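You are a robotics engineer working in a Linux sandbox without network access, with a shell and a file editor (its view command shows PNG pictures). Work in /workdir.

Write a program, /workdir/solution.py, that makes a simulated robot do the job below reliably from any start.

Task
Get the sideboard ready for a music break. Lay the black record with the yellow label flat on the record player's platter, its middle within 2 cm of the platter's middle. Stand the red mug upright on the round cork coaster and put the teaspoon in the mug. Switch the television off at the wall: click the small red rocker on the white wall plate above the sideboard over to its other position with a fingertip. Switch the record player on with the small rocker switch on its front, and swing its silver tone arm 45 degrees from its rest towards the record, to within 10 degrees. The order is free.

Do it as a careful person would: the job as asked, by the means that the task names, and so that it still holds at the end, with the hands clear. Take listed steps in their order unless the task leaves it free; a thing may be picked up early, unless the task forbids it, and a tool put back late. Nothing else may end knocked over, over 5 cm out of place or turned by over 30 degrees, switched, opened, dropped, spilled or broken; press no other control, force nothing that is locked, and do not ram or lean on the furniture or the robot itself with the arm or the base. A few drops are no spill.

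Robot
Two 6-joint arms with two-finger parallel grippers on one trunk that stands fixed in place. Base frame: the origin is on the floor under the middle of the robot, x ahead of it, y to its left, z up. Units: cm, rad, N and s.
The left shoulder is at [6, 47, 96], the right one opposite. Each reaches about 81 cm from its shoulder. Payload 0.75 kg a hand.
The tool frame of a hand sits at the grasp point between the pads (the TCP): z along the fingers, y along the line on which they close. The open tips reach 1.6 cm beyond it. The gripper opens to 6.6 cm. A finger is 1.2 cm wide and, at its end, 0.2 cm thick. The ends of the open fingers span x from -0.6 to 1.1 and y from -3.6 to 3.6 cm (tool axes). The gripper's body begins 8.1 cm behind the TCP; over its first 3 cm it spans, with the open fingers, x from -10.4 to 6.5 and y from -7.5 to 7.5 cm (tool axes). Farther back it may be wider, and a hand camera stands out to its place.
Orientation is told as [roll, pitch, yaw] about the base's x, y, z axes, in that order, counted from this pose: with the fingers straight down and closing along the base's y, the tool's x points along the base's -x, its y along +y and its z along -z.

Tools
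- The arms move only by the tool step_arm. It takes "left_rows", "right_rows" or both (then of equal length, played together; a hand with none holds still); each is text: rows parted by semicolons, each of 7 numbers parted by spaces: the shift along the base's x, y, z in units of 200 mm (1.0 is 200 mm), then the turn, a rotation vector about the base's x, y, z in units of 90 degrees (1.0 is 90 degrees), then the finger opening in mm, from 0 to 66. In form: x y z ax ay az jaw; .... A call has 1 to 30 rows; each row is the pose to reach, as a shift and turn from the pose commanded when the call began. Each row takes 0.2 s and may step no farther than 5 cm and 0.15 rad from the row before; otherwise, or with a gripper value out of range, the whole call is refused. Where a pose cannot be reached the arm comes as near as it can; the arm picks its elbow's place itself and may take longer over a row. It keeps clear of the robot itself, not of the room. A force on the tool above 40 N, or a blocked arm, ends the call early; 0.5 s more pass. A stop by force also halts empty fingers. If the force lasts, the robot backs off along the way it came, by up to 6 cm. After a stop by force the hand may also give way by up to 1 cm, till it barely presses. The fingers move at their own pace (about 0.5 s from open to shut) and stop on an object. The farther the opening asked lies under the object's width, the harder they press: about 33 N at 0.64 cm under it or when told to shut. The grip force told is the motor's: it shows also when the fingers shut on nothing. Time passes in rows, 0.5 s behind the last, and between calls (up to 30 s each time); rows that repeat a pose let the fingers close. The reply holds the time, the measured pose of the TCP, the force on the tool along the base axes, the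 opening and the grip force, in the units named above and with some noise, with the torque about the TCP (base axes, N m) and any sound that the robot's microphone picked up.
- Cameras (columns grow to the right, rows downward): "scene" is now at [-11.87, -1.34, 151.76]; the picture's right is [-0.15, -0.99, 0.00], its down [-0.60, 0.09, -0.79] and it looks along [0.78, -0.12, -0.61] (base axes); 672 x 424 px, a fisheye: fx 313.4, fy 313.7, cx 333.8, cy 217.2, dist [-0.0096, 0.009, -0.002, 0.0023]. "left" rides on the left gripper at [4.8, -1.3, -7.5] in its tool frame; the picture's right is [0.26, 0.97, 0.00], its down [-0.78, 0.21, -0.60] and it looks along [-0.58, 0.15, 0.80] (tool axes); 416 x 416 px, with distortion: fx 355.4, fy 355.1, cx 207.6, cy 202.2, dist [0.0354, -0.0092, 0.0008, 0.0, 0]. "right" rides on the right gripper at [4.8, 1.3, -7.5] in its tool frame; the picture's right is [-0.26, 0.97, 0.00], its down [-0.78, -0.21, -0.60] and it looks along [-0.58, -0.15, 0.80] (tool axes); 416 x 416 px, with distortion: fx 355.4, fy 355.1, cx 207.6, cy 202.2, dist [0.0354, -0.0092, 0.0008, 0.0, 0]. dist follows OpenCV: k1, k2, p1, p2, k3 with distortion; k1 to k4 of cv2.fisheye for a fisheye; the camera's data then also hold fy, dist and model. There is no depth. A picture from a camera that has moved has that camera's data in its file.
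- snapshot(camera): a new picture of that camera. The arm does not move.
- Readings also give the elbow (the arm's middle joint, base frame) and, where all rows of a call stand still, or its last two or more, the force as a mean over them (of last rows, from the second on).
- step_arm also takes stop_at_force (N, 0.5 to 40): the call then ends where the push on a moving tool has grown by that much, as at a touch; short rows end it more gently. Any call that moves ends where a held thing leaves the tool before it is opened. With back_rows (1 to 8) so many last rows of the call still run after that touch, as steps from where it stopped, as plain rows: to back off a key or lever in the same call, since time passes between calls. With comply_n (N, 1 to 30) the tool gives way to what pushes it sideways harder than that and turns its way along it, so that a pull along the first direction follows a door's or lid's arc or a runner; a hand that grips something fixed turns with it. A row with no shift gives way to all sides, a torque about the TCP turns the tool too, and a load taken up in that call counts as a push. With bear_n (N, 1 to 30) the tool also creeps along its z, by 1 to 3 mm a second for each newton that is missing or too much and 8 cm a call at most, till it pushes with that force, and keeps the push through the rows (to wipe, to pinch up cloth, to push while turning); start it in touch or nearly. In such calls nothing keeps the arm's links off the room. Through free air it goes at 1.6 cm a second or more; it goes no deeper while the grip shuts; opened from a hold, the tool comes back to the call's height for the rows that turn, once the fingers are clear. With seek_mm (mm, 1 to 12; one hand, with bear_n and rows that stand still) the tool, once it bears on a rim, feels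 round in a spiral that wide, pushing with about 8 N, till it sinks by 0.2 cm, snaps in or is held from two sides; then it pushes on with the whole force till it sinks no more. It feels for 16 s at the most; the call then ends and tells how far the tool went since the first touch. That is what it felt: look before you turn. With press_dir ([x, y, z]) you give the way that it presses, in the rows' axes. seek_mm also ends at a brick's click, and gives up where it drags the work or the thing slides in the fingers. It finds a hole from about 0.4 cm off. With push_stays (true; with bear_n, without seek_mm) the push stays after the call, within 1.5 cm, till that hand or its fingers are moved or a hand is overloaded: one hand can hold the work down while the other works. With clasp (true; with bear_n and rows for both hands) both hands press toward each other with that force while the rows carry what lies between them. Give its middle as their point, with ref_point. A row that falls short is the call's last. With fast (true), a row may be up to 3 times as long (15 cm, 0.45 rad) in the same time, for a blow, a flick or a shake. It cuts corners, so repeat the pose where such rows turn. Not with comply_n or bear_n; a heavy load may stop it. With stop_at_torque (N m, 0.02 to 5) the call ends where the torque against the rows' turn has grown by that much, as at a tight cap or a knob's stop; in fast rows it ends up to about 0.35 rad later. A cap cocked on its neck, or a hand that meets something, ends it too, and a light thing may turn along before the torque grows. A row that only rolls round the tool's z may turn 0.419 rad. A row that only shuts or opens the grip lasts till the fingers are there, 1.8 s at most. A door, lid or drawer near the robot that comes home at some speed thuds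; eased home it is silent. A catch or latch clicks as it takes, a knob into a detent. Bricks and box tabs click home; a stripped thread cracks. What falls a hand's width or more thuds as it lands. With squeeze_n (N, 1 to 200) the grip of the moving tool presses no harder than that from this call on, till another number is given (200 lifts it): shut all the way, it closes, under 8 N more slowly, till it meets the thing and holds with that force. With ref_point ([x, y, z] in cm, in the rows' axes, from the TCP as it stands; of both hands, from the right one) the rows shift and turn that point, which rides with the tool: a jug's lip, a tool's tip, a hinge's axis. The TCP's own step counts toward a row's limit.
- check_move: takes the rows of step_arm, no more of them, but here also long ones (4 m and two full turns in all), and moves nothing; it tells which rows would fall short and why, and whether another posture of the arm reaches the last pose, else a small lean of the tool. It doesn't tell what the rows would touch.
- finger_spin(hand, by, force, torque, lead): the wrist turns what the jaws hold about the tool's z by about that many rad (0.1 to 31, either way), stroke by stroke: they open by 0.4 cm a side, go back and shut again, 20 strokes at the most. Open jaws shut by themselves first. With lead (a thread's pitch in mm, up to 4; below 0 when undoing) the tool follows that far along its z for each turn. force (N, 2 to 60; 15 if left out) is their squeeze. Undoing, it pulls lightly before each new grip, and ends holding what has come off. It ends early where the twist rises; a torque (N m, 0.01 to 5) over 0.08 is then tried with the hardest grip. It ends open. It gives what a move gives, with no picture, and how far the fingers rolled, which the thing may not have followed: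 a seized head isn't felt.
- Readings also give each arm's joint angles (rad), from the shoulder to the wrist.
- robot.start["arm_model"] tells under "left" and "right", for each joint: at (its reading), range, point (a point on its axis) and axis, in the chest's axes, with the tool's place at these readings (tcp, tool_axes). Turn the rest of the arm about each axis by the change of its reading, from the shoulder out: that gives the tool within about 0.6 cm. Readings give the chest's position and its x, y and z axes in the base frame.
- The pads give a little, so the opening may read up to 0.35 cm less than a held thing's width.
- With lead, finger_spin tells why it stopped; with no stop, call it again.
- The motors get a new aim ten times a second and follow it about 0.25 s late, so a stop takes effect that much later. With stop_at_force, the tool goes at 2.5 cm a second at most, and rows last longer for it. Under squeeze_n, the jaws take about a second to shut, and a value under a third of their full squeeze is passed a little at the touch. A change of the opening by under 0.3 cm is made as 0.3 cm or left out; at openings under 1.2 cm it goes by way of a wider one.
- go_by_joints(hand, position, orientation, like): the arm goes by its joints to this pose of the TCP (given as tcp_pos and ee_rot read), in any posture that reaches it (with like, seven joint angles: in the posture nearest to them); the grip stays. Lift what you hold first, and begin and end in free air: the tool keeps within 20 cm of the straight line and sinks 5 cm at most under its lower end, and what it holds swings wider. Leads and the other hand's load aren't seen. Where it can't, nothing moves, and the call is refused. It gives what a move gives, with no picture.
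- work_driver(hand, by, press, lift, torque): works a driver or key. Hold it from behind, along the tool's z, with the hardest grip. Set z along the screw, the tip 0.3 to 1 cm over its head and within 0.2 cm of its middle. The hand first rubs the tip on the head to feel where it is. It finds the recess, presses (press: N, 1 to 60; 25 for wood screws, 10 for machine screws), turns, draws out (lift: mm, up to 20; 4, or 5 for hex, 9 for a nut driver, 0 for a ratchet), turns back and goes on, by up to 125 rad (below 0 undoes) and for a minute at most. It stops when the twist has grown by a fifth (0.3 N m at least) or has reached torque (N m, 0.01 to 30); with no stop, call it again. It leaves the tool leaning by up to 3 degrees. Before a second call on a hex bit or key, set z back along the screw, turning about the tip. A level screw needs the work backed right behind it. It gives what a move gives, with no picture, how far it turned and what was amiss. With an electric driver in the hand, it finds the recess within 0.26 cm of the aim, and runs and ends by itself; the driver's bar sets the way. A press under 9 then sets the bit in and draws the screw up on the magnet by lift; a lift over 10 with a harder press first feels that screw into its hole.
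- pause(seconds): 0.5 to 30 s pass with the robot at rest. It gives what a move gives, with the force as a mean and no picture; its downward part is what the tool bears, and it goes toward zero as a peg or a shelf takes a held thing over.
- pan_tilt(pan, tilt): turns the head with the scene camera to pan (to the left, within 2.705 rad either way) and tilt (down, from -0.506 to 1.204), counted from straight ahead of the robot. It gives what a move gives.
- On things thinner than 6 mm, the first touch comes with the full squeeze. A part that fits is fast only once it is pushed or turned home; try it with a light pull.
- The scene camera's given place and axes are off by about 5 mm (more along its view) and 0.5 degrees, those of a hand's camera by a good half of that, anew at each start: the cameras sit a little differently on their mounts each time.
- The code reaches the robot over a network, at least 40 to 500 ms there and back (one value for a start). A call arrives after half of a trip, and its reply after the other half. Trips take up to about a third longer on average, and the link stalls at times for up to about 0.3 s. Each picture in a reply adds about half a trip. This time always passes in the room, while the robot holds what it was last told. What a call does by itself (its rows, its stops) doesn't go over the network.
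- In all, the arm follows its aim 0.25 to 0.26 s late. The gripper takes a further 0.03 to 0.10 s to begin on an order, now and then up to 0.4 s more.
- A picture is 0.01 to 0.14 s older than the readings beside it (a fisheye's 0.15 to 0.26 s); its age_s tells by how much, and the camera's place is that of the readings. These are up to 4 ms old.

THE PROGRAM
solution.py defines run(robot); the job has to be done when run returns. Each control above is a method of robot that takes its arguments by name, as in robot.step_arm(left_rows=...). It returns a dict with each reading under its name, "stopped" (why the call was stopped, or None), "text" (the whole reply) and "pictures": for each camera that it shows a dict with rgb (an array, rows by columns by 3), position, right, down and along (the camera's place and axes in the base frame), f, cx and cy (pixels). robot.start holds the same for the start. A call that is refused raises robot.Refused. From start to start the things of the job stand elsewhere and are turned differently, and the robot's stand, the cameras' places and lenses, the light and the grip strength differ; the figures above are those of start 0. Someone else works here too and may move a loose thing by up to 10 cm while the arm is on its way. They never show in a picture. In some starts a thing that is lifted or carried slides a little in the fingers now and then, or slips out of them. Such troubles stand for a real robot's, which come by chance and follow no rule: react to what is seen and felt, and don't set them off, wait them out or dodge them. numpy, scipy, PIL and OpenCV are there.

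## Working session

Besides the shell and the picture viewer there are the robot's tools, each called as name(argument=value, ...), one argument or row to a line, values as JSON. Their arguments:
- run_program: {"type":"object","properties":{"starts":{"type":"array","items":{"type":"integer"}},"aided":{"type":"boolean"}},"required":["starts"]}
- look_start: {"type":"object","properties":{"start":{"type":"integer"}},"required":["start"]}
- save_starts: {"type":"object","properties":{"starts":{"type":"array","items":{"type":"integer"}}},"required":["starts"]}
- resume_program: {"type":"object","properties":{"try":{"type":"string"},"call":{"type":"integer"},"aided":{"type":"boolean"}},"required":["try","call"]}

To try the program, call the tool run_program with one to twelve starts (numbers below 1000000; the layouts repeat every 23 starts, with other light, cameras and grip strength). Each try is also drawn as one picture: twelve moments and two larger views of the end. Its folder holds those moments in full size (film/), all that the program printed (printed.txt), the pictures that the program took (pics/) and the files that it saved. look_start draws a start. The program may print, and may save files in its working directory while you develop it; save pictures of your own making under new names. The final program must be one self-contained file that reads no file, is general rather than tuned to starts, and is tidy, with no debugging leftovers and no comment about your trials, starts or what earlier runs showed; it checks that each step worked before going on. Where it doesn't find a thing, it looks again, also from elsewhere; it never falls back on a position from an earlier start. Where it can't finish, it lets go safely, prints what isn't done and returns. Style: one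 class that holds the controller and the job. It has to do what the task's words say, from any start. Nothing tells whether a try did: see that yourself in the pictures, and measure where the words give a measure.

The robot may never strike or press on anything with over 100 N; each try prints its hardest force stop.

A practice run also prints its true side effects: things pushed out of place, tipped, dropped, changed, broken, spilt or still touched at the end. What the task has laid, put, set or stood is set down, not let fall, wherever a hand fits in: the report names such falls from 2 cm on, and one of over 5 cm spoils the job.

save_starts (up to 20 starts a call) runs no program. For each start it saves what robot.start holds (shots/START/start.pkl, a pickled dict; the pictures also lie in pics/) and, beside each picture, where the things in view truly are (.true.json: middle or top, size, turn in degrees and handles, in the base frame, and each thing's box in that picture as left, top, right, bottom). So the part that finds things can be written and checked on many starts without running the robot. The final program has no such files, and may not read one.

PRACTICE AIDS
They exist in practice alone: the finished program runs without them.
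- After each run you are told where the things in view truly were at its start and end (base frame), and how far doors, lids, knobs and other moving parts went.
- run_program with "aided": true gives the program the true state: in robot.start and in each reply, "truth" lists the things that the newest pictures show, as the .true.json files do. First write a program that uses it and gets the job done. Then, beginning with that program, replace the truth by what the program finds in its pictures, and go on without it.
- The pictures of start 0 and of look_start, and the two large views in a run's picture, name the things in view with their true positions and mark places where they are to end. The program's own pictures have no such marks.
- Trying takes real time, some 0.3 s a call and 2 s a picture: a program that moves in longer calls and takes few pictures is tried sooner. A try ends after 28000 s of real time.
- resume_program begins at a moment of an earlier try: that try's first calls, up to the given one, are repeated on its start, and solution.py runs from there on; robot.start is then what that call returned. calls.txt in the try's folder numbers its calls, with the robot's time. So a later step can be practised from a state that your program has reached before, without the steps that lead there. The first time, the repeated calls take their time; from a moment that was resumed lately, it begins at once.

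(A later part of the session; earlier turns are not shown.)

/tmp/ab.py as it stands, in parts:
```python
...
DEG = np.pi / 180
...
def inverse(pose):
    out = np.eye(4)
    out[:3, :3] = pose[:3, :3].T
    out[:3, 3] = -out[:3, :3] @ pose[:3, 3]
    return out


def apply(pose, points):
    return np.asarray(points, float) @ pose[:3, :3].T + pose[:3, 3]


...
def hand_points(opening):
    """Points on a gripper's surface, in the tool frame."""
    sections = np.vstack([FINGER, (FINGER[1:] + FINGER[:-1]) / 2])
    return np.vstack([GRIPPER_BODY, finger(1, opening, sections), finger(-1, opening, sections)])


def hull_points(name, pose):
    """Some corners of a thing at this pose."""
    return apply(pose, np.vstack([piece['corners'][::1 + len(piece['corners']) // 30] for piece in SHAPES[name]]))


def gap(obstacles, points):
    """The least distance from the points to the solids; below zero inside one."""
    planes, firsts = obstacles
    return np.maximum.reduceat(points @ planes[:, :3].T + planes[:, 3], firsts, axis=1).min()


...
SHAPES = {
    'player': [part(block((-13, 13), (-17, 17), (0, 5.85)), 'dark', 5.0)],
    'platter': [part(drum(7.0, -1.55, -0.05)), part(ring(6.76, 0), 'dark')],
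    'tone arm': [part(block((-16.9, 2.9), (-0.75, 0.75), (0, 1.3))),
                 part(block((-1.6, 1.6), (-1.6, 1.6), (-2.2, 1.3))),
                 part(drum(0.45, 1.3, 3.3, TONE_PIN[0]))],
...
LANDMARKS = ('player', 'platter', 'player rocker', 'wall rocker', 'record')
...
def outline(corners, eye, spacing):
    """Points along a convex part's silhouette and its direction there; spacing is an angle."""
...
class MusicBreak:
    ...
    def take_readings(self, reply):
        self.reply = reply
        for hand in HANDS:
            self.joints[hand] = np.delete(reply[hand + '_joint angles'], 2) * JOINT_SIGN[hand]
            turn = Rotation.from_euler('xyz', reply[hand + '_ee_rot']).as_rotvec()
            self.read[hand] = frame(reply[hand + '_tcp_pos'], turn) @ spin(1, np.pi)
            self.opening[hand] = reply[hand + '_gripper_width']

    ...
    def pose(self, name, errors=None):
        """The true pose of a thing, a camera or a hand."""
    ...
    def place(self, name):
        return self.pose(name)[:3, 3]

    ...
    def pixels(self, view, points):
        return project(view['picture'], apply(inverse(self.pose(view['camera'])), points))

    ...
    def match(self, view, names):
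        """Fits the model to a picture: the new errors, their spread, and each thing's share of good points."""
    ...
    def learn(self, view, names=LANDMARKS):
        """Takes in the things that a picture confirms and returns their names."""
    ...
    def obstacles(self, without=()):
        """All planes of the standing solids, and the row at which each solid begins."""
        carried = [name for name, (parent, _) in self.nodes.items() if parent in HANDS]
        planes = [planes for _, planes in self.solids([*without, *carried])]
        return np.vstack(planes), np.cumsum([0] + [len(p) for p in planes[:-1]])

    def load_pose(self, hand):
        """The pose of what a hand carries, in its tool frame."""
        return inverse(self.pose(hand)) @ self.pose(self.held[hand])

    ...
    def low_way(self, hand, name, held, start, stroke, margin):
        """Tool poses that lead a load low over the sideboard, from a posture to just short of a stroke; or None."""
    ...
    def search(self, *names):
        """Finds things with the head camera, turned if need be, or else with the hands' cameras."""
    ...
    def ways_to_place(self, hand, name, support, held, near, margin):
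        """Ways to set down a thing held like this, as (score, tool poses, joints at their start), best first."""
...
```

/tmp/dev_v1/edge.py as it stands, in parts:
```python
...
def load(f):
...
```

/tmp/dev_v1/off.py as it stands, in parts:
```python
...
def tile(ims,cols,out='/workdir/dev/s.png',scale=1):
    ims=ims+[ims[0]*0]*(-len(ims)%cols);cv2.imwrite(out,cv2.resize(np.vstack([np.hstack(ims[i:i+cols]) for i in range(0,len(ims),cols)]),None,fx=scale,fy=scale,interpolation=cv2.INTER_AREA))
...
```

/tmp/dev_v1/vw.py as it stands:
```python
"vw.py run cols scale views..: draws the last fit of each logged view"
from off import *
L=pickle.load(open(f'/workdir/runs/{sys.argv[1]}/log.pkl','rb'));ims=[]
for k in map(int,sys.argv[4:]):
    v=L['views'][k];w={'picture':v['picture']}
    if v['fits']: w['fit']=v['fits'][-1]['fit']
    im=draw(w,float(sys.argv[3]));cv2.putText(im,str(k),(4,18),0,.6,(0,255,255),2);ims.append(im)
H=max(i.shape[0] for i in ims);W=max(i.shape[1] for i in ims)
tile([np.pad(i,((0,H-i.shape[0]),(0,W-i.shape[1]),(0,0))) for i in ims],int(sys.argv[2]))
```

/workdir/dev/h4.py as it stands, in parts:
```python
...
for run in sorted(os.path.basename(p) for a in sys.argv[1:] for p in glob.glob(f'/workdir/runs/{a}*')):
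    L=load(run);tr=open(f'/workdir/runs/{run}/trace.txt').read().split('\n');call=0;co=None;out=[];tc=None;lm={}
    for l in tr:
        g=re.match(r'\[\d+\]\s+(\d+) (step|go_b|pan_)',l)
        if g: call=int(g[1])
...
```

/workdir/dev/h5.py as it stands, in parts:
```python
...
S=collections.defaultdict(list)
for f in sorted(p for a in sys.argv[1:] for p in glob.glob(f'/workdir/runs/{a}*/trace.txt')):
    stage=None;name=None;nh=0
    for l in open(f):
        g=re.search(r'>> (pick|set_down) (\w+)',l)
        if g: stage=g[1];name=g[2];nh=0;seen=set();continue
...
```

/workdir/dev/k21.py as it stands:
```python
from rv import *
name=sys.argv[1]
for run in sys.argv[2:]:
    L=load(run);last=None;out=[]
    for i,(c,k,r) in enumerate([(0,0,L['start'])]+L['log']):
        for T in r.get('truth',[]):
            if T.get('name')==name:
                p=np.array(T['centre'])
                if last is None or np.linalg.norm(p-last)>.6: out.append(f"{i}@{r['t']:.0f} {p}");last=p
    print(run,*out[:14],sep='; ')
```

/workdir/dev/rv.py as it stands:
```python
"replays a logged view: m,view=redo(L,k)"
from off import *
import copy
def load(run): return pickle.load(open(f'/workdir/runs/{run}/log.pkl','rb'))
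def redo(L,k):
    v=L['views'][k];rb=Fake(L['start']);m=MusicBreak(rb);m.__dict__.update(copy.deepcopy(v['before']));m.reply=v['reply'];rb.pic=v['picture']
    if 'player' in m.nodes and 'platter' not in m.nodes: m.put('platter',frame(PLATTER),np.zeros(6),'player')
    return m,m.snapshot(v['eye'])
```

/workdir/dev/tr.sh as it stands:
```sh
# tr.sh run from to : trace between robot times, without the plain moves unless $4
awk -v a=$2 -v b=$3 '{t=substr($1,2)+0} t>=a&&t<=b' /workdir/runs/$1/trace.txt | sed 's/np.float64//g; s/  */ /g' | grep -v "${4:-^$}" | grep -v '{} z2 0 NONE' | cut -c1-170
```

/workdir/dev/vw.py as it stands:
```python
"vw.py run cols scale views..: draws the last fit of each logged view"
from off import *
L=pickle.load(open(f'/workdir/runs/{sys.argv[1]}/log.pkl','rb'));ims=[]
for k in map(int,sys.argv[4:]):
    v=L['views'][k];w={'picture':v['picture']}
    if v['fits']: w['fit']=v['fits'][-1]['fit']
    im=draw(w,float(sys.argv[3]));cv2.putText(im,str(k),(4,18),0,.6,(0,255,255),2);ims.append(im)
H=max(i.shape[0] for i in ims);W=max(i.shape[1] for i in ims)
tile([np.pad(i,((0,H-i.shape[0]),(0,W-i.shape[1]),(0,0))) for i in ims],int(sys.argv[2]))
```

```bash
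cd /workdir/dev && export OMP_NUM_THREADS=1 OPENBLAS_NUM_THREADS=1; grep "grey" ../runs/018_start223/trace.txt | tr '\n' ';'; sh tr.sh 018_start223 165 187 'match' | cut -c1-160; python3 - <<'E'
import pickle
L=pickle.load(open('/workdir/runs/018_start223/log.pkl','rb'))
for i in range(69,79):
    r=L['log'][i][2];print(i+1,r['t'],[(T['centre'],T['yaw'],T['tilt']) for T in r['truth'] if T['name']=='teaspoon'],r['right_gripper_width'],r['right_grasp_force'])
E
k=$(grep "grey" ../runs/018_start223/trace.txt | awk '$6>0.5{print $3}' | head -2 | tr '\n' ' '); python3 vw.py 018_start223 4 0.8 36 37 40 41 $k
```

```text
[192] turn 40 grey 164.0 0.01;[194] turn 41 grey 22.0 0.00;[249] turn 56 grey 188.0 0.01;[252] turn 57 grey 168.0 0.03;[317] turn 74 grey 28.0 0.99;[363] turn 80 grey 166.0 0.00;[366] turn 81 grey 32.0 0.00;[445] turn 100 grey 186.0 0.03;[448] turn 101 grey 30.0 0.94;[165] 71 step r [ 47.1 -31.36 73.24] jaw 1.08 F [12.4, 5.0, -9.8] 
[165] glide err [ 0.05 -0.01 -0.33] rot 0.6
[165] >> holds right
[165] >> in_sight right spoon
[165] view 36 right {'spoon': 0.95} z2 1 ok
[165] << in_sight True
[165] << holds True
[165] >> set_down spoon mug right
[173] 72 step r [ 51.28 -21.6 88.67] jaw 1.08 F [14.0, 12.6, -4.5] 
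[176] 73 step r [ 49.85 -18.78 93.04] jaw 1.11 F [11.5, 13.6, -5.0] 
[176] glide err [0.04 0.09 0.37] rot 0.9
[176] 74 step r [ 49.61 -19.05 92.47] jaw 1.11 F [-0.9, -2.4, 3.1] 
[176] glide err [-0.2 -0.18 -0.2 ] rot 0.8
[176] >> holds right
[176] >> in_sight right spoon
[176] view 37 right {'spoon': 0.17} z2 6 NONE
[176] << in_sight False
[176] >> in_sight scene spoon
[176] view 38 scene {'player': 1.0, 'player rocker': 1.0, 'wall rocker': 1.0, 'record': 0.75} z2 0 ok
[176] << in_sight False
[176] << holds True
[176] view 39 scene {'player': 1.0, 'player rocker': 1.0, 'wall rocker': 1.0, 'record': 0.75} z2 0 ok
[182] 75 step r [ 56.91 -17.09 86.26] jaw 1.11 F [2.0, 3.3, 4.8] 
[182] glide err [ 0.12 -0.13 0.08] rot 0.7
[185] 76 step r [ 56.9 -17.11 81.25] jaw 1.11 F [-11.7, -11.8, 6.7] 
[185] glide err [ 0.11 -0.16 0.08] rot 0.4
[186] 77 step r [ 56.9 -17. 81.16] jaw 2.61 F [-5.8, -6.0, 4.8] 
70 164.0 [([46.5, -27.1, 69.4], 13.0, 0)] 1.08 33.1
71 165.2 [([46.3, -27.3, 71.6], 13.0, 1)] 1.08 32.8
72 173.2 [([50.5, -20.8, 84.3], 51.0, 54)] 1.08 32.8
73 175.6 [([52.7, -20.2, 86.3], 63.0, 102)] 1.11 33.2
74 176.5 [([52.4, -20.6, 85.7], 63.0, 102)] 1.11 32.6
75 182.1 [([61.0, -18.9, 79.9], 63.0, 115)] 1.11 33.5
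76 185.0 [([62.6, -19.9, 76.2], 64.0, 135)] 1.11 32.9
77 186.0 [([62.6, -17.3, 74.5], -108.0, 55)] 2.61 0.0
78 188.8 [([62.6, -17.3, 74.5], -108.0, 55)] 2.61 0.0
79 189.8 [([62.6, -17.3, 74.5], -108.0, 55)] 6.6 0.1
```

View /workdir/dev/s.png

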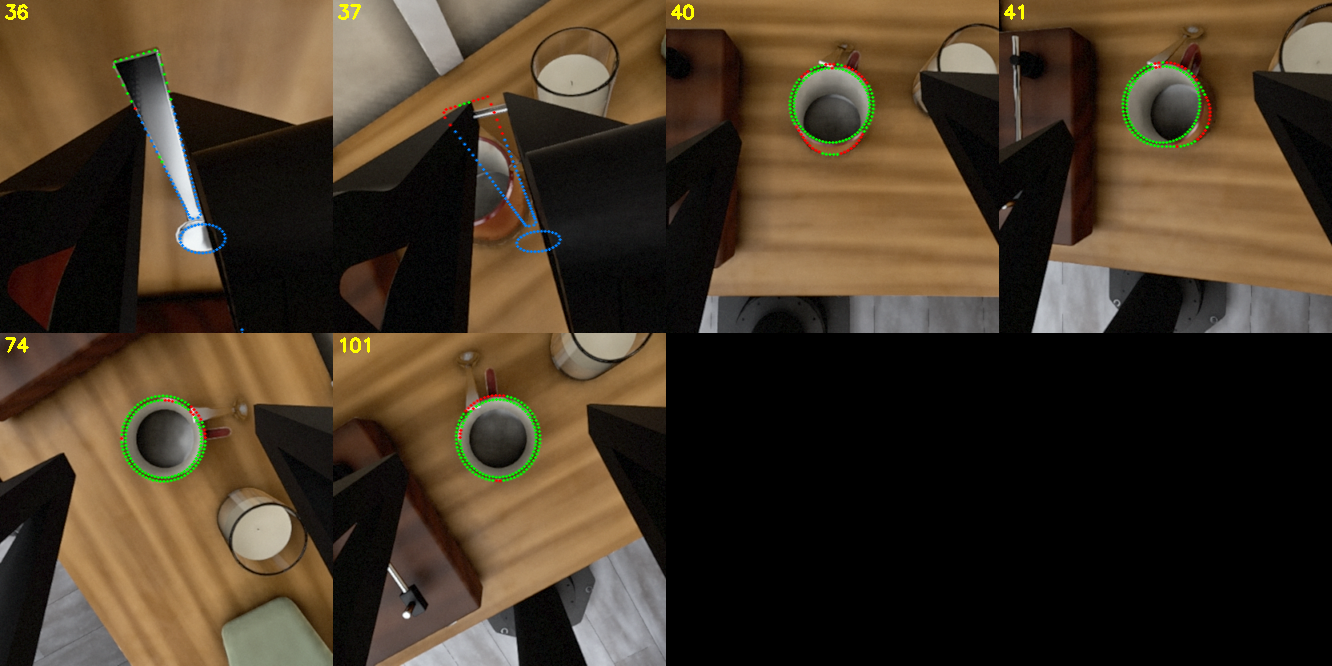

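```bash
cd /workdir/dev && export OMP_NUM_THREADS=1 OPENBLAS_NUM_THREADS=1; cat > k31.py <<'E'
from rv import *
L=load(sys.argv[1]);m,v=redo(L,int(sys.argv[2]));h=v['eye'];n=m.held[h];m.learn(v,LANDMARKS+(n,));held=m.load_pose(h)
print('held',held.round(2))
for i in range(int(sys.argv[3]),int(sys.argv[4])):
    r=L['log'][i-1][2];m.take_readings(r);p=m.pose(h)@held
    T=[T for T in r['truth'] if T['name']=='teaspoon']
    print(i,'model',p[:3,3].round(1),'slope %.0f'%(np.arctan2(-p[2,0],p[2,2])/DEG),'bowl end',apply(p,(6.5,0,.4)).round(1),[(t['centre'],t['tilt']) for t in T], r['text'][:0])
m,v=redo(L,int(sys.argv[2]));m.learn(v,LANDMARKS+(n,))
ways=m.ways_to_place(h,n,'mug',held,m.joints[h],.4);print(len(ways),m.place('mug'))
for w in ways[:12]:
    way=m.low_way(h,n,held,m.joints[h],w[1],.4)
    if way: break
ob=m.obstacles([x for x in m.nodes if x!='mug'])
for p in way+w[1]:
    s=p@held;print(p[:3,3].round(1),apply(s,(6.5,0,.4)).round(1),'slope %.0f gap %.1f'%(np.arctan2(-s[2,0],s[2,2])/DEG,gap(ob,hull_points(n,s))))
E
python3 k31.py 018_start223 36 71 78
```

```text
held [[-0.97  0.01 -0.22 -3.71]
 [ 0.01  1.    0.01 -0.11]
 [ 0.22  0.01 -0.97  2.59]
 [ 0.    0.    0.    1.  ]]
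71 model [ 46.3 -27.3  71.5] slope 1 bowl end [ 44.7 -21.   71.8] [([46.3, -27.3, 71.6], 1)] 
72 model [ 50.5 -20.8  84.3] slope 54 bowl end [ 47.4 -18.2  79.2] [([50.5, -20.8, 84.3], 54)] 
73 model [ 50.2 -18.7  88.5] slope 72 bowl end [ 48.1 -17.6  82.5] [([52.7, -20.2, 86.3], 102)] 
74 model [ 49.9 -19.1  88. ] slope 72 bowl end [ 47.8 -18.2  81.9] [([52.4, -20.6, 85.7], 102)] 
75 model [ 57.2 -17.   81.7] slope 72 bowl end [ 55.1 -15.9  75.7] [([61.0, -18.9, 79.9], 115)] 
76 model [ 57.2 -17.1  76.7] slope 72 bowl end [ 55.  -16.1  70.7] [([62.6, -19.9, 76.2], 135)] 
77 model [ 57.2 -17.   76.6] slope 71 bowl end [ 55.  -15.9  70.6] [([62.6, -17.3, 74.5], 55)] 
31 [ 56.14 -16.51  69.6 ]
[ 48.3 -29.9  74.3] [ 45.2 -19.9  71.7] slope 7 gap 6.3
[ 49.4 -28.4  75.4] [ 45.7 -18.9  71.7] slope 13 gap 5.4
[ 49.8 -27.6  75.9] [ 45.9 -18.5  71.7] slope 16 gap 5.0
[ 50.  -27.5  76. ] [ 46.  -18.4  71.7] slope 16 gap 4.8
[ 50.3 -27.2  76.9] [ 46.1 -18.4  72.2] slope 19 gap 4.7
[ 50.9 -26.3  79. ] [ 46.3 -18.3  73.3] slope 25 gap 4.3
[ 51.3 -25.4  81. ] [ 46.5 -18.3  74.4] slope 31 gap 4.0
[ 51.6 -24.4  82.9] [ 46.7 -18.2  75.5] slope 37 gap 3.8
[ 51.7 -23.3  84.8] [ 46.9 -18.2  76.6] slope 42 gap 3.5
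[ 51.6 -22.3  86.6] [ 47.1 -18.1  77.7] slope 48 gap 3.3
[ 51.4 -21.3  88.2] [ 47.3 -18.1  78.8] slope 54 gap 3.2
[ 51.  -20.4  89.8] [ 47.6 -18.   79.9] slope 60 gap 3.4
[ 50.5 -19.6  91.3] [ 47.8 -17.9  81. ] slope 66 gap 3.6
[ 49.8 -18.9  92.7] [ 48.  -17.9  82.1] slope 72 gap 4.0
[ 56.8 -17.   92.7] [ 55.  -16.   82.1] slope 72 gap 3.5
[ 56.8 -17.   86.2] [ 55.  -16.   75.6] slope 72 gap -2.5
[ 56.8 -17.   81.2] [ 55.  -16.   70.6] slope 72 gap -3.7
```

```bash
cd /workdir/dev && export OMP_NUM_THREADS=1 OPENBLAS_NUM_THREADS=1; cat > s1.py <<'E'
"collects the views of the held spoon (after the lift, before the insertion) with the true pose"
from rv import *
import re,os
out=[]
for run in sorted(os.path.basename(p) for a in sys.argv[1:] for p in glob.glob(f'/workdir/runs/{a}*')):
    L=load(run);call=0;stage=None
    for l in open(f'/workdir/runs/{run}/trace.txt'):
        g=re.match(r'\[\d+\]\s+(\d+) (step|go_b|pan_)',l)
        if g: call=int(g[1])
        g=re.search(r'>> (pick|set_down) (\w+)',l)
        if g: stage=g[1] if g[2]=='spoon' else None;hold=False
        if '>> holds' in l: hold=True
        g=re.search(r"view (\d+) (right|left) (\{.*\})",l)
        if g and stage and hold:
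            T=[t for t in L['log'][call-1][2].get('truth',[]) if t['name']=='teaspoon']
            k=int(g[1]);v=L['views'][k]
            out.append(dict(run=run,k=k,stage=stage,share=eval(g[3]).get('spoon',-1),T=T[0] if T else None,L=dict(start=L['start'],views={k:v})));stage=None
pickle.dump(out,open('held.pkl','wb'));print(len(out))
ims=[]
for d in sorted([d for d in out if d['stage']=='set_down'],key=lambda d:d['share'])[:20]:
    m,v=redo(d['L'],d['k']);im=np.ascontiguousarray(v['picture']['rgb'][...,::-1]).copy();p=m.pose('spoon')
    for piece in SHAPES['spoon']:
        pts,_=outline(piece['corners'],apply(inverse(p),m.place(v['camera'])),.02)
        for q in m.pixels(v,apply(p,pts)): cv2.circle(im,tuple(np.int32(q)),1,(0,255,0),-1)
    cv2.putText(im,f"{d['run'][:3]}/{d['run'][-3:]} {d['share']:.2f} m{np.arctan2(-p[2,0],p[2,2])/DEG:.0f} t{d['T']['tilt'] if d['T'] else '?'}",(4,22),0,.75,(0,255,255),2);ims.append(cv2.resize(im,None,fx=.66,fy=.66,interpolation=cv2.INTER_AREA))
tile(ims,5)
E
python3 s1.py 016 017 018
```

```text
71
```

View /workdir/dev/s.png

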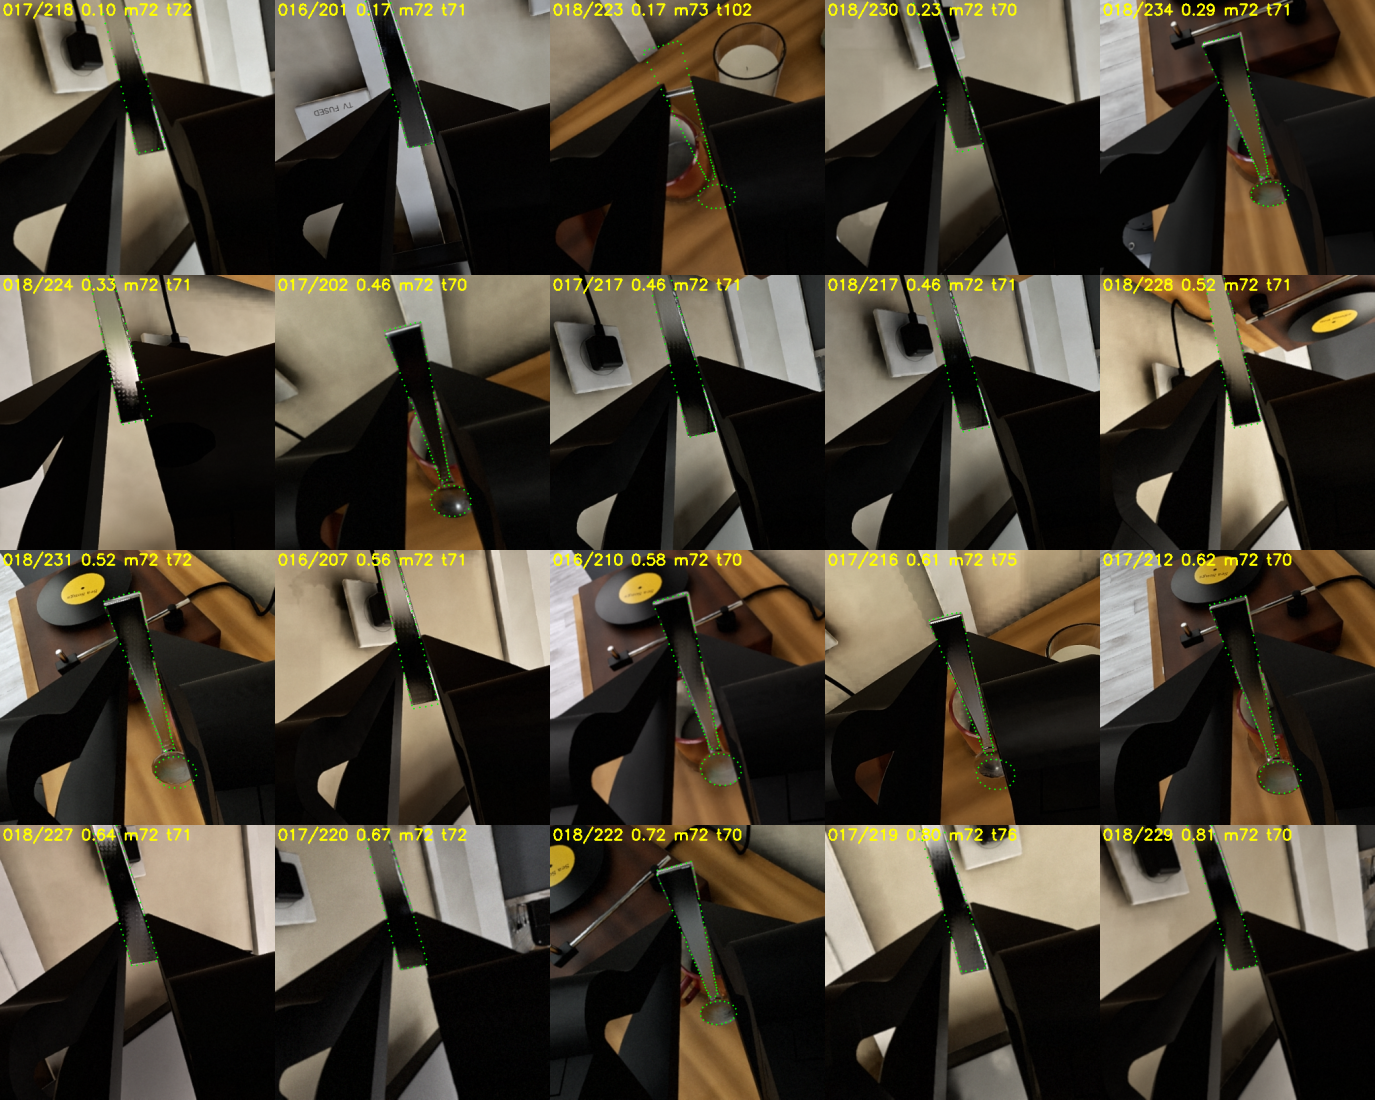

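```bash
cd /workdir/dev && export OMP_NUM_THREADS=1 OPENBLAS_NUM_THREADS=1; for r in 234 223; do grep -A4 ">> holds" ../runs/018_start$r/trace.txt | grep "view.*right.*mug" | sed 's/np.float64//g' | tr '\n' ';'; echo; done; for r in 227 228 231; do echo == $r; grep -B7 "passed its limit" ../runs/018_start$r/trace.txt | grep -v "glide err\|!!" | sed 's/  */ /g' | cut -c1-120; done
```

```text
[124] view 21 right {'mug': 0.23} z2 1 NONE;[124] view 23 right {'mug': 0.27} z2 0 NONE;[159] view 28 right {'mug': 0.22} z2 1 NONE;[159] view 30 right {'mug': 0.19} z2 1 NONE;[191] view 35 right {'mug': 0.32} z2 3 NONE;[191] view 37 right {'mug': 0.3} z2 1 NONE;[224] view 42 right {'mug': 0.24} z2 3 NONE;[224] view 44 right {'mug': 0.26} z2 2 NONE;[258] view 49 right {'mug': 0.19} z2 3 NONE;[258] view 51 right {'mug': 0.17} z2 1 NONE;[298] view 58 right {'mug': 0.24} z2 2 NONE;[298] view 60 right {'mug': 0.3} z2 2 NONE;[336] view 66 right {'mug': 0.31} z2 2 NONE;[336] view 68 right {'mug': 0.31} z2 2 NONE;[374] view 74 right {'mug': 0.5} z2 1 ok;[390] view 75 right {'mug': 0.46} z2 1 NONE;
[97] view 21 right {'mug': 0.21} z2 3 NONE;[97] view 23 right {'mug': 0.21} z2 2 NONE;[122] view 28 right {'mug': 0.67} z2 2 ok;[133] view 29 right {'mug': 0.47} z2 1 NONE;
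== 227
[210] 78 go_b r [ 74.92 -29.56 100.96] jaw 6.6 F [0.7, -0.3, -6.6] 
[210] view 36 right {'wall rocker': 1.0} z2 1 ok
[212] 79 step r [ 75.06 -29.39 101.32] jaw 0.0 F [6.6, 0.7, -6.6] 
[214] 80 step r [ 76.9 -29.52 98.27] jaw 0.0 F [-19.7, -4.0, 6.0] 
[215] 81 step r [ 78.12 -29.79 97.96] jaw 0.0 F [-20.2, -5.5, 5.9] 
[219] 82 step r [ 78.99 -29.79 98.08] jaw 0.87 F [-4.5, -0.7, 0.5] stopped in row 14 (right hand): the force on the tool
== 228
[129] >> holds right
[129] >> in_sight right mug
[129] view 26 right {'mug': 0.83} z2 2 ok
[129] << in_sight True
[129] << holds True
[129] view 27 scene {'player': 1.0, 'player rocker': 1.0, 'wall rocker': 1.0, 'record': 0.69, 'mug': 0.62} z2 9 ok
[132] 53 step r [ 55.98 -15.61 79.51] jaw 0.55 F [6.0, 2.9, 0.1] stopped in row 4 (right hand): the force on the tool pa
[132] >> holds right
[132] >> in_sight right mug
[132] view 28 right {'mug': 0.9} z2 0 ok
[132] << in_sight True
[132] << holds True
[134] 54 step r [ 54.66 -15.93 78.26] jaw 0.52 F [-28.7, -16.1, -0.4] stopped in row 3 (right hand): the force on the to
== 231
[106] << in_sight True
[106] << holds True
[106] >> set_down mug coaster right
[114] 51 step r [ 58.45 -19.35 79.39] jaw 0.36 F [-32.2, -16.3, -0.8] 
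[115] 52 step r [ 58.68 -19.15 80.19] jaw 0.36 F [-30.6, -15.5, -1.2] 
[116] 53 step r [ 58.3 -19.38 79.39] jaw 0.36 F [13.4, 7.3, 0.0] stopped in row 1 (right hand): the force on the tool pa
```

```bash
cd /workdir/dev && export OMP_NUM_THREADS=1 OPENBLAS_NUM_THREADS=1; python3 vw.py 018_start234 4 0.8 20 21 35 74; cp s.png s1.png; python3 vw.py 018_start223 4 0.8 20 21 28 29; python3 -c "
import cv2,numpy as np
cv2.imwrite('s.png',np.vstack([cv2.imread('s1.png'),cv2.imread('s.png')]))"; python3 k21.py 'jar candle' 018_start231; python3 - <<'E'
import pickle,numpy as np
for run,cs in (('228',range(51,57)),('231',range(50,56)),('227',range(81,84))):
  L=pickle.load(open(f'/workdir/runs/018_start{run}/log.pkl','rb'))
  for i in cs:
    r=L['log'][i-1][2];print(run,i,r['right_tcp_pos'],r['right_joint angles'],r['right_ft_force'],[(T['centre'],T['tilt']) for T in r['truth'] if T['name']=='red mug'],bool(r['stopped']))
E
```

```text
018_start231; 9@26 [ 65.  -36.   73.5]; 99@224 [ 65.  -37.4  73.5]
228 51 [55.49, -14.92, 80.33] [0.522, 1.031, 0.0, 0.75, 0.164, 1.325, -1.012] [-18.9, -10.4, -6.0] [([59.4, -13.0, 76.7], 1)] False
228 52 [55.7, -14.97, 80.01] [0.522, 1.04, 0.0, 0.742, 0.157, 1.319, -1.009] [-5.1, -2.8, 1.7] [([59.7, -13.1, 76.4], 2)] False
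228 53 [55.59, -15.41, 79.59] [0.511, 1.042, 0.0, 0.756, 0.171, 1.319, -0.995] [6.0, 2.9, 0.1] [([59.5, -13.7, 75.8], 1)] True
228 54 [54.29, -15.71, 78.34] [0.518, 1.012, 0.0, 0.857, 0.168, 1.267, -0.941] [-28.7, -16.1, -0.4] [([58.2, -14.2, 74.5], 2)] True
228 55 [42.5, -23.25, 85.7] [0.508, 0.424, 0.0, 1.688, 0.176, 1.038, -0.97] [18.0, 9.9, -7.8] [([46.5, -22.0, 81.9], 2)] False
228 56 [26.61, -40.27, 87.49] [0.372, -0.291, 0.0, 2.552, -0.086, 0.812, 1.169] [13.9, 6.8, -6.6] [([26.3, -44.8, 84.5], 6)] False
231 50 [47.01, -30.42, 80.09] [0.398, 0.457, 0.0, 1.873, -0.052, 0.618, 0.063] [0.8, 0.4, -10.2] [([48.0, -35.9, 77.2], 2)] False
231 51 [58.32, -18.71, 79.14] [0.48, 1.045, 0.0, 0.756, 0.052, 1.276, -0.874] [-32.2, -16.3, -0.8] [([63.1, -21.2, 76.4], 3)] False
231 52 [58.55, -18.5, 79.93] [0.48, 1.049, 0.0, 0.723, 0.056, 1.302, -0.876] [-30.6, -15.5, -1.2] [([63.3, -21.0, 77.2], 3)] False
231 53 [58.17, -18.74, 79.13] [0.478, 1.042, 0.0, 0.764, 0.054, 1.274, -0.869] [13.4, 7.3, 0.0] [([62.9, -21.3, 76.3], 3)] True
231 54 [47.17, -29.95, 79.26] [0.398, 0.489, 0.0, 1.848, -0.021, 0.627, 0.033] [9.9, 4.1, -11.6] [([48.1, -35.4, 76.3], 1)] False
231 55 [47.02, -30.19, 79.56] [0.4, 0.482, 0.0, 1.845, -0.038, 0.649, 0.052] [-0.7, -0.5, -13.0] [([47.9, -35.6, 76.6], 0)] False
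227 81 [77.92, -29.78, 97.59] [0.319, 0.86, 0.0, 0.983, -1.524, 0.321, -1.494] [-20.2, -5.5, 5.9] [([58.6, -16.8, 74.1], 0)] False
227 82 [78.77, -29.78, 97.66] [0.316, 0.897, 0.0, 0.908, -1.396, 0.323, -1.625] [-4.5, -0.7, 0.5] [([58.6, -16.8, 74.1], 0)] True
227 83 [76.85, -29.65, 97.3] [0.328, 0.822, 0.0, 1.07, -1.686, 0.33, -1.326] [23.6, 5.8, -8.1] [([58.6, -16.8, 74.1], 0)] False
```

View /workdir/dev/s.png

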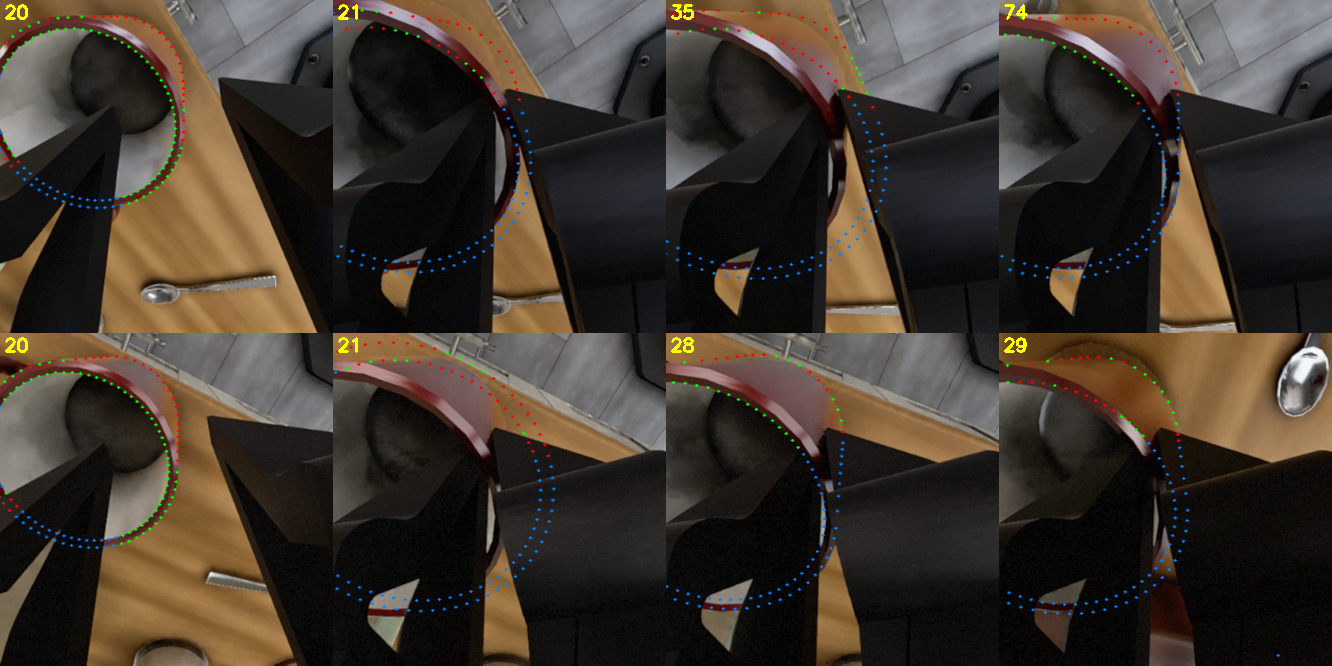

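```bash
cd /workdir/dev && export OMP_NUM_THREADS=1 OPENBLAS_NUM_THREADS=1; python3 - <<'E'
import pickle,numpy as np,glob,re
L=pickle.load(open('/workdir/runs/018_start231/log.pkl','rb'))
print([(i+1,T['centre'][1]) for i,(c,k,r) in enumerate(L['log']) for T in r['truth'] if T['name']=='jar candle'][::2])
for f in sorted(glob.glob('/workdir/runs/01[678]*')):
    L=pickle.load(open(f+'/log.pkl','rb'));stage=0;rows=[];out=[]
    for l in open(f+'/trace.txt'):
        if '>> set_down mug' in l: stage=1;rows=[]
        g=re.match(r'\[\d+\]\s+(\d+) (step|go_b)',l)
        if g and stage:
            r=L['log'][int(g[1])-1][2];rows.append((r['right_joint angles'][3],np.linalg.norm(r['right_ft_force']),r['right_ee_rot']))
        if stage and ('>> stand_mug' in l or '!!' in l):
            stage=0;rows=rows[-6:]
            if rows:
              e=rows[0][2];out.append('q3 %.2f F %.0f tilt %.0f%s'%(min(r[0] for r in rows),max(r[1] for r in rows),np.degrees(np.arccos(np.cos(e[0])*np.cos(e[1]))),' STOP' if '!!' in l else ''))
    print(f[-12:],out)
E
sh tr.sh 018_start231 96 226 'match\|glide err\|in_sight\|view\|holds\|find\|turn' | cut -c1-100 | awk 'NR%1==0' | head -70
```

```text
[(9, -36.0), (12, -36.0), (14, -36.0), (16, -36.0), (18, -36.0), (20, -36.0), (29, -36.0), (42, -36.0), (44, -36.0), (46, -36.0), (48, -36.0), (50, -36.0), (52, -36.0), (54, -36.0), (56, -36.0), (58, -36.0), (60, -36.0), (62, -36.0), (64, -36.0), (66, -36.0), (68, -36.0), (70, -36.0), (72, -36.0), (74, -36.0), (76, -36.0), (78, -36.0), (80, -36.0), (83, -36.0), (86, -36.0), (88, -36.0), (90, -36.0), (92, -36.0), (94, -36.0), (96, -36.0), (98, -36.0), (100, -37.4), (102, -37.4), (104, -37.4), (106, -37.4), (108, -37.4), (110, -37.4), (112, -37.4), (114, -37.4), (119, -37.4), (122, -37.4), (124, -37.4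), (126, -37.4), (133, -37.4), (135, -37.4), (137, -37.4), (139, -37.4), (141, -37.4), (143, -37.4)]
016_start201 ['q3 0.79 F 33 tilt 32']
016_start207 ['q3 0.84 F 29 tilt 32', 'q3 1.06 F 26 tilt 44']
016_start209 ['q3 0.92 F 28 tilt 21', 'q3 2.01 F 4 tilt 26']
016_start210 ['q3 1.09 F 23 tilt 11']
017_start118 ['q3 1.04 F 12 tilt 11']
017_start202 ['q3 0.66 F 35 tilt 20', 'q3 0.98 F 26 tilt 31']
017_start212 ['q3 1.19 F 14 tilt 9']
017_start213 ['q3 0.90 F 13 tilt 10']
017_start214 ['q3 0.77 F 27 tilt 20']
017_start215 ['q3 1.30 F 20 tilt 9']
017_start216 ['q3 0.92 F 23 tilt 9']
017_start217 ['q3 0.62 F 24 tilt 20 STOP', 'q3 0.70 F 31 tilt 20']
017_start218 ['q3 0.93 F 29 tilt 37', 'q3 1.19 F 26 tilt 48']
017_start219 ['q3 1.07 F 12 tilt 8']
017_start220 ['q3 0.76 F 37 tilt 21']
017_start232 ['q3 1.00 F 26 tilt 23', 'q3 2.01 F 4 tilt 25']
018_start217 ['q3 0.79 F 32 tilt 21']
018_start221 ['q3 0.77 F 22 tilt 9']
018_start222 ['q3 0.97 F 24 tilt 32']
018_start223 ['q3 1.05 F 13 tilt 10']
018_start224 ['q3 0.94 F 29 tilt 33']
018_start226 ['q3 0.99 F 26 tilt 22']
018_start227 ['q3 0.92 F 28 tilt 8']
018_start228 ['q3 0.74 F 22 tilt 7 STOP', 'q3 0.89 F 30 tilt 16']
018_start229 ['q3 0.91 F 15 tilt 21']
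018_start230 ['q3 0.86 F 30 tilt 33', 'q3 1.13 F 24 tilt 46']
018_start231 ['q3 0.72 F 36 tilt 5 STOP', 'q3 0.88 F 19 tilt 8']
018_start234 ['q3 1.31 F 20 tilt 73']
[97] 43 go_b r [ 46.22 -31.45 84. ] jaw 6.59 F [4.1, 0.7, 5.9] 
[99] 44 step r [ 46.18 -31.34 83.84] jaw 3.6 F [5.0, 1.6, 5.9] 
[100] 45 step r [ 46.79 -31.06 80.93] jaw 3.6 F [-13.4, -5.2, 2.7] 
[102] 46 step r [ 46.65 -31.33 76.77] jaw 3.6 F [-9.6, -2.6, 5.9] 
[103] 47 step r [ 46.47 -31.48 76.56] jaw 3.6 F [8.1, 3.9, 0.0] 
[104] 48 step r [ 46.46 -31.63 76.54] jaw 0.36 F [-2.6, -0.3, -0.5] 
[106] 49 step r [ 46.61 -31.14 79.52] jaw 0.36 F [-2.5, -1.7, -13.0] 
[106] 50 step r [ 47.01 -31.04 80.19] jaw 0.36 F [0.8, 0.4, -10.2] 
[106] >> set_down mug coaster right
[114] 51 step r [ 58.45 -19.35 79.39] jaw 0.36 F [-32.2, -16.3, -0.8] 
[115] 52 step r [ 58.68 -19.15 80.19] jaw 0.36 F [-30.6, -15.5, -1.2] 
[116] 53 step r [ 58.3 -19.38 79.39] jaw 0.36 F [13.4, 7.3, 0.0] stopped in row 1 (right hand): the 
[116] !! RuntimeError('the right arm was stopped in row 1 (right hand): the force on the tool passed
[123] 54 step r [ 47.17 -30.53 79.35] jaw 0.36 F [9.9, 4.1, -11.6] 
[124] 55 step r [ 47.01 -30.77 79.65] jaw 0.36 F [-0.7, -0.5, -13.0] 
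[125] 56 step r [ 47.14 -30.63 79.85] jaw 0.36 F [-1.7, -2.5, -11.6] 
[127] 57 step r [ 46.62 -31.24 76.47] jaw 0.36 F [3.2, 1.5, 10.8] 
[128] 58 step r [ 46.63 -31.25 76.49] jaw 3.35 F [-5.3, -2.0, -0.3] 
[131] 59 step r [ 46.23 -31.22 84.62] jaw 3.35 F [-1.8, -2.1, -9.3] 
[132] 60 step r [ 46.25 -31.19 84.7 ] jaw 6.55 F [-2.2, -1.9, -8.9] 
[132] >> stand_mug
[132] >> inspect mug
[133] 61 go_b r [ 38.09 -34.83 94.85] jaw 6.55 F [14.0, 6.0, -0.5] 
[133] >> pick mug right
[137] 62 go_b r [ 45.72 -31.74 84.08] jaw 6.55 F [-13.3, -4.3, 2.4] 
[139] 63 step r [ 45.9 -31.71 83.96] jaw 3.56 F [-13.7, -6.3, 2.3] 
[140] 64 step r [ 46.31 -31.57 80.74] jaw 3.56 F [3.5, 0.5, 6.1] 
[142] 65 step r [ 46.25 -31.38 77.02] jaw 3.56 F [-4.9, -3.1, 6.3] 
[143] 66 step r [ 46.19 -31.27 76.99] jaw 3.56 F [-1.6, -1.6, 1.9] 
[144] 67 step r [ 46.19 -31.27 76.99] jaw 0.32 F [-5.0, -3.5, 3.4] 
[146] 68 step r [ 46.02 -31.5 79.53] jaw 0.32 F [-2.1, 0.7, -13.2] 
[146] 69 step r [ 46.3 -31.46 80.1 ] jaw 0.32 F [-3.1, -2.4, -14.3] 
[146] >> set_down mug coaster right
[154] 70 step r [ 58.45 -19.27 80.45] jaw 0.32 F [-23.2, -11.0, -2.2] 
[154] 71 step r [ 58.33 -19.22 79.85] jaw 0.32 F [-3.1, -0.5, 2.0] 
[157] 72 step r [ 58.47 -19.16 78.8 ] jaw 0.32 F [3.5, 2.0, 1.9] 
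[159] 73 step r [ 58.56 -19.15 77.58] jaw 0.32 F [3.5, 1.6, 3.7] 
[160] 74 step r [ 58.59 -19.16 77.55] jaw 3.46 F [-0.8, -0.2, 3.9] 
[162] 75 step r [ 58.48 -19.54 85.95] jaw 3.46 F [-3.1, -2.0, -8.5] 
[163] 76 step r [ 58.58 -19.61 86.3 ] jaw 6.59 F [16.8, 9.1, -3.7] 
[163] >> stand_mug
[163] >> inspect mug
[165] 77 go_b r [ 56.67 -21.89 97.15] jaw 6.59 F [22.0, 15.6, 2.1] 
[165] << stand_mug True
[165] >> put_spoon_in
[165] >> inspect mug
[167] 78 go_b r [ 58.53 -24.18 97.15] jaw 6.59 F [20.5, 12.7, 1.6] 
[167] >> inspect spoon
[170] 79 go_b r [ 42.2 -65.75 89.47] jaw 6.59 F [15.6, -2.7, -3.4] 
[170] >> search spoon
[173] 80 pan_ r [ 41.96 -65.7 89.3 ] jaw 6.59 F [13.7, -2.6, -3.8] 
[175] 81 go_b r [ 30.12 -57.22 111.16] jaw 6.59 F [2.2, 1.5, -9.5] 
[178] 82 go_b r [ 39.24 -61.78 88.01] jaw 6.59 F [3.0, -1.5, 6.6] 
[178] >> search spoon
[180] 83 pan_ r [ 39.21 -61.74 87.81] jaw 6.59 F [-0.4, 0.2, 5.1] 
[182] 84 go_b r [ 30.13 -57.18 111.13] jaw 6.59 F [2.5, 2.5, -10.2] 
[186] 85 go_b r [ 42.93 -24.85 89.62] jaw 6.59 F [-16.1, -8.2, -3.0] 
[186] >> pick spoon right
[193] 86 go_b r [ 41.8 -22.29 75.49] jaw 6.59 F [3.8, 1.9, 5.0] 
[194] 87 step r [ 41.69 -22.35 75.38] jaw 3.2 F [-0.2, -1.1, 3.8] 
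[195] 88 step r [ 41.85 -22.35 72. ] jaw 3.2 F [-13.4, -8.2, 6.0] 
[197] 89 step r [ 42. -22.37 70.7 ] jaw 3.2 F [-13.5, -8.2, 11.6] 
[198] 90 step r [ 42. -22.37 70.7 ] jaw 3.2 F [-6.1, -2.4, 8.1] 
[199] 91 step r [ 42.13 -22.54 70.71] jaw 1.08 F [-6.6, -4.1, 5.9] 
[200] 92 step r [ 41.82 -22.41 73.35] jaw 1.08 F [13.5, 8.5, -9.8] 
[200] >> set_down spoon mug right
[207] 93 step r [ 50.85 -20.18 81.69] jaw 1.08 F [-4.0, -0.8, -8.4] 
[212] 94 step r [ 56.77 -22.96 92.53] jaw 1.08 F [18.7, 3.0, -6.9] 
[216] 95 step r [ 63.03 -19.08 86.16] jaw 1.08 F [-19.3, -4.4, 5.7] 
[217] 96 step r [ 62.89 -19.21 85.54] jaw 1.08 F [14.1, 1.6, -1.9] 
```

```bash
cd /workdir/dev && export OMP_NUM_THREADS=1 OPENBLAS_NUM_THREADS=1; sh tr.sh 018_start231 216 232 'match\|in_sight\|view\|holds\|find\|turn' | cut -c1-100; cat > k32.py <<'E'
"gap of the hand to the jar, call by call"
from rv import *
L=load(sys.argv[1]);m,v=redo(L,int(sys.argv[2]));h='right';print(m.place('jar'),m.place('mug'))
ob=m.obstacles([x for x in m.nodes if x!='jar'])
for i in range(int(sys.argv[3]),int(sys.argv[4])):
    r=L['log'][i-1][2];m.take_readings(r);p=m.pose(h);P=hand_points(m.opening[h]);W=apply(p,P)
    g=[gap(ob,w[None]) for w in W];k=np.argmin(g)
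    print(i,p[:3,3].round(1),'z',p[:3,2].round(2),'x',p[:3,0].round(2),'gap %.1f'%g[k],P[k],W[k].round(1))
E
grep "view" ../runs/018_start231/trace.txt | grep "^\[212" | head -2;  python3 k32.py 018_start231 $(grep "view" ../runs/018_start231/trace.txt | grep "^\[212" | head -1 | awk '{print $3}') 94 102
```

```text
[216] 95 step r [ 63.03 -19.08 86.16] jaw 1.08 F [-19.3, -4.4, 5.7] 
[216] glide err [0.07 0.08 0.26] rot 0.4
[217] 96 step r [ 62.89 -19.21 85.54] jaw 1.08 F [14.1, 1.6, -1.9] 
[217] glide err [-0.07 -0.04 -0.36] rot 0.5
[220] 97 step r [ 62.91 -18.94 81.37] jaw 1.08 F [-24.9, -4.0, 11.4] 
[220] glide err [-0.04 0.23 0.47] rot 0.6
[221] 98 step r [ 62.93 -18.91 81.4 ] jaw 2.59 F [-7.8, -1.1, 2.6] 
[224] 99 step r [ 61.88 -24.73 86.35] jaw 2.59 F [23.1, 2.4, -10.3] 
[224] glide err [-0.03 -0.02 0.09] rot 0.4
[225] 100 step r [ 61.78 -24.76 86.35] jaw 6.59 F [23.6, 1.8, -9.6] 
[225] >> put_spoon_in
[225] >> inspect mug
[227] 101 go_b r [ 59.56 -25.9 96.77] jaw 6.59 F [-3.0, -1.7, -8.3] 
[227] << put_spoon_in True
[227] >> rocker_lean wall rocker
[232] 102 go_b r [ 58.36 -31.76 105.18] jaw 6.59 F [15.9, 8.7, -4.3] 
[212] view 41 right {'player': 0.86, 'record': 0.72, 'spoon': 0.52} z2 10 ok
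[212] view 42 scene {'player': 1.0, 'player rocker': 1.0, 'wall rocker': 1.0, 'record': 0.9, 'spoon': 0.74} z2 3 ok
[ 64.76 -36.44  78.42] [ 62.37 -19.91  69.6 ]
94 [ 56.8 -23.   92.5] z [ 0.31  0.88 -0.35] x [0.12 0.33 0.94] gap 8.0 [-10.4   2.4 -10. ] [ 54.7 -36.   86.3]
95 [ 63.1 -19.1  86. ] z [ 0.16  0.93 -0.33] x [0.13 0.31 0.94] gap 1.0 [-10.4   2.4 -10. ] [ 62.4 -32.1  79.3]
96 [ 62.9 -19.2  85.3] z [ 0.17  0.92 -0.34] x [0.14 0.32 0.94] gap 0.7 [-10.4   2.4 -10. ] [ 62.1 -32.3  78.9]
97 [ 62.9 -18.9  81.2] z [ 0.16  0.93 -0.33] x [0.14 0.31 0.94] gap -0.8 [-10.4   2.4 -14.5] [ 61.4 -36.1  76. ]
98 [ 63.  -18.9  81.2] z [ 0.17  0.93 -0.33] x [0.15 0.31 0.94] gap -0.8 [-10.4   2.4 -14.5] [ 61.4 -36.1  76. ]
99 [ 61.9 -24.7  86.2] z [ 0.16  0.93 -0.33] x [0.14 0.31 0.94] gap 1.1 [-10.4   2.4 -10. ] [ 61.2 -37.7  79.5]
100 [ 61.8 -24.7  86.2] z [ 0.16  0.93 -0.33] x [0.14 0.31 0.94] gap 1.2 [-10.4   2.4 -10. ] [ 61.1 -37.8  79.5]
101 [ 59.7 -25.9  96.6] z [ 0.11  0.62 -0.77] x [-0.31  0.76  0.57] gap 15.8 [-0.49 -3.54  1.6 ] [ 56.7 -25.9  94.1]
```

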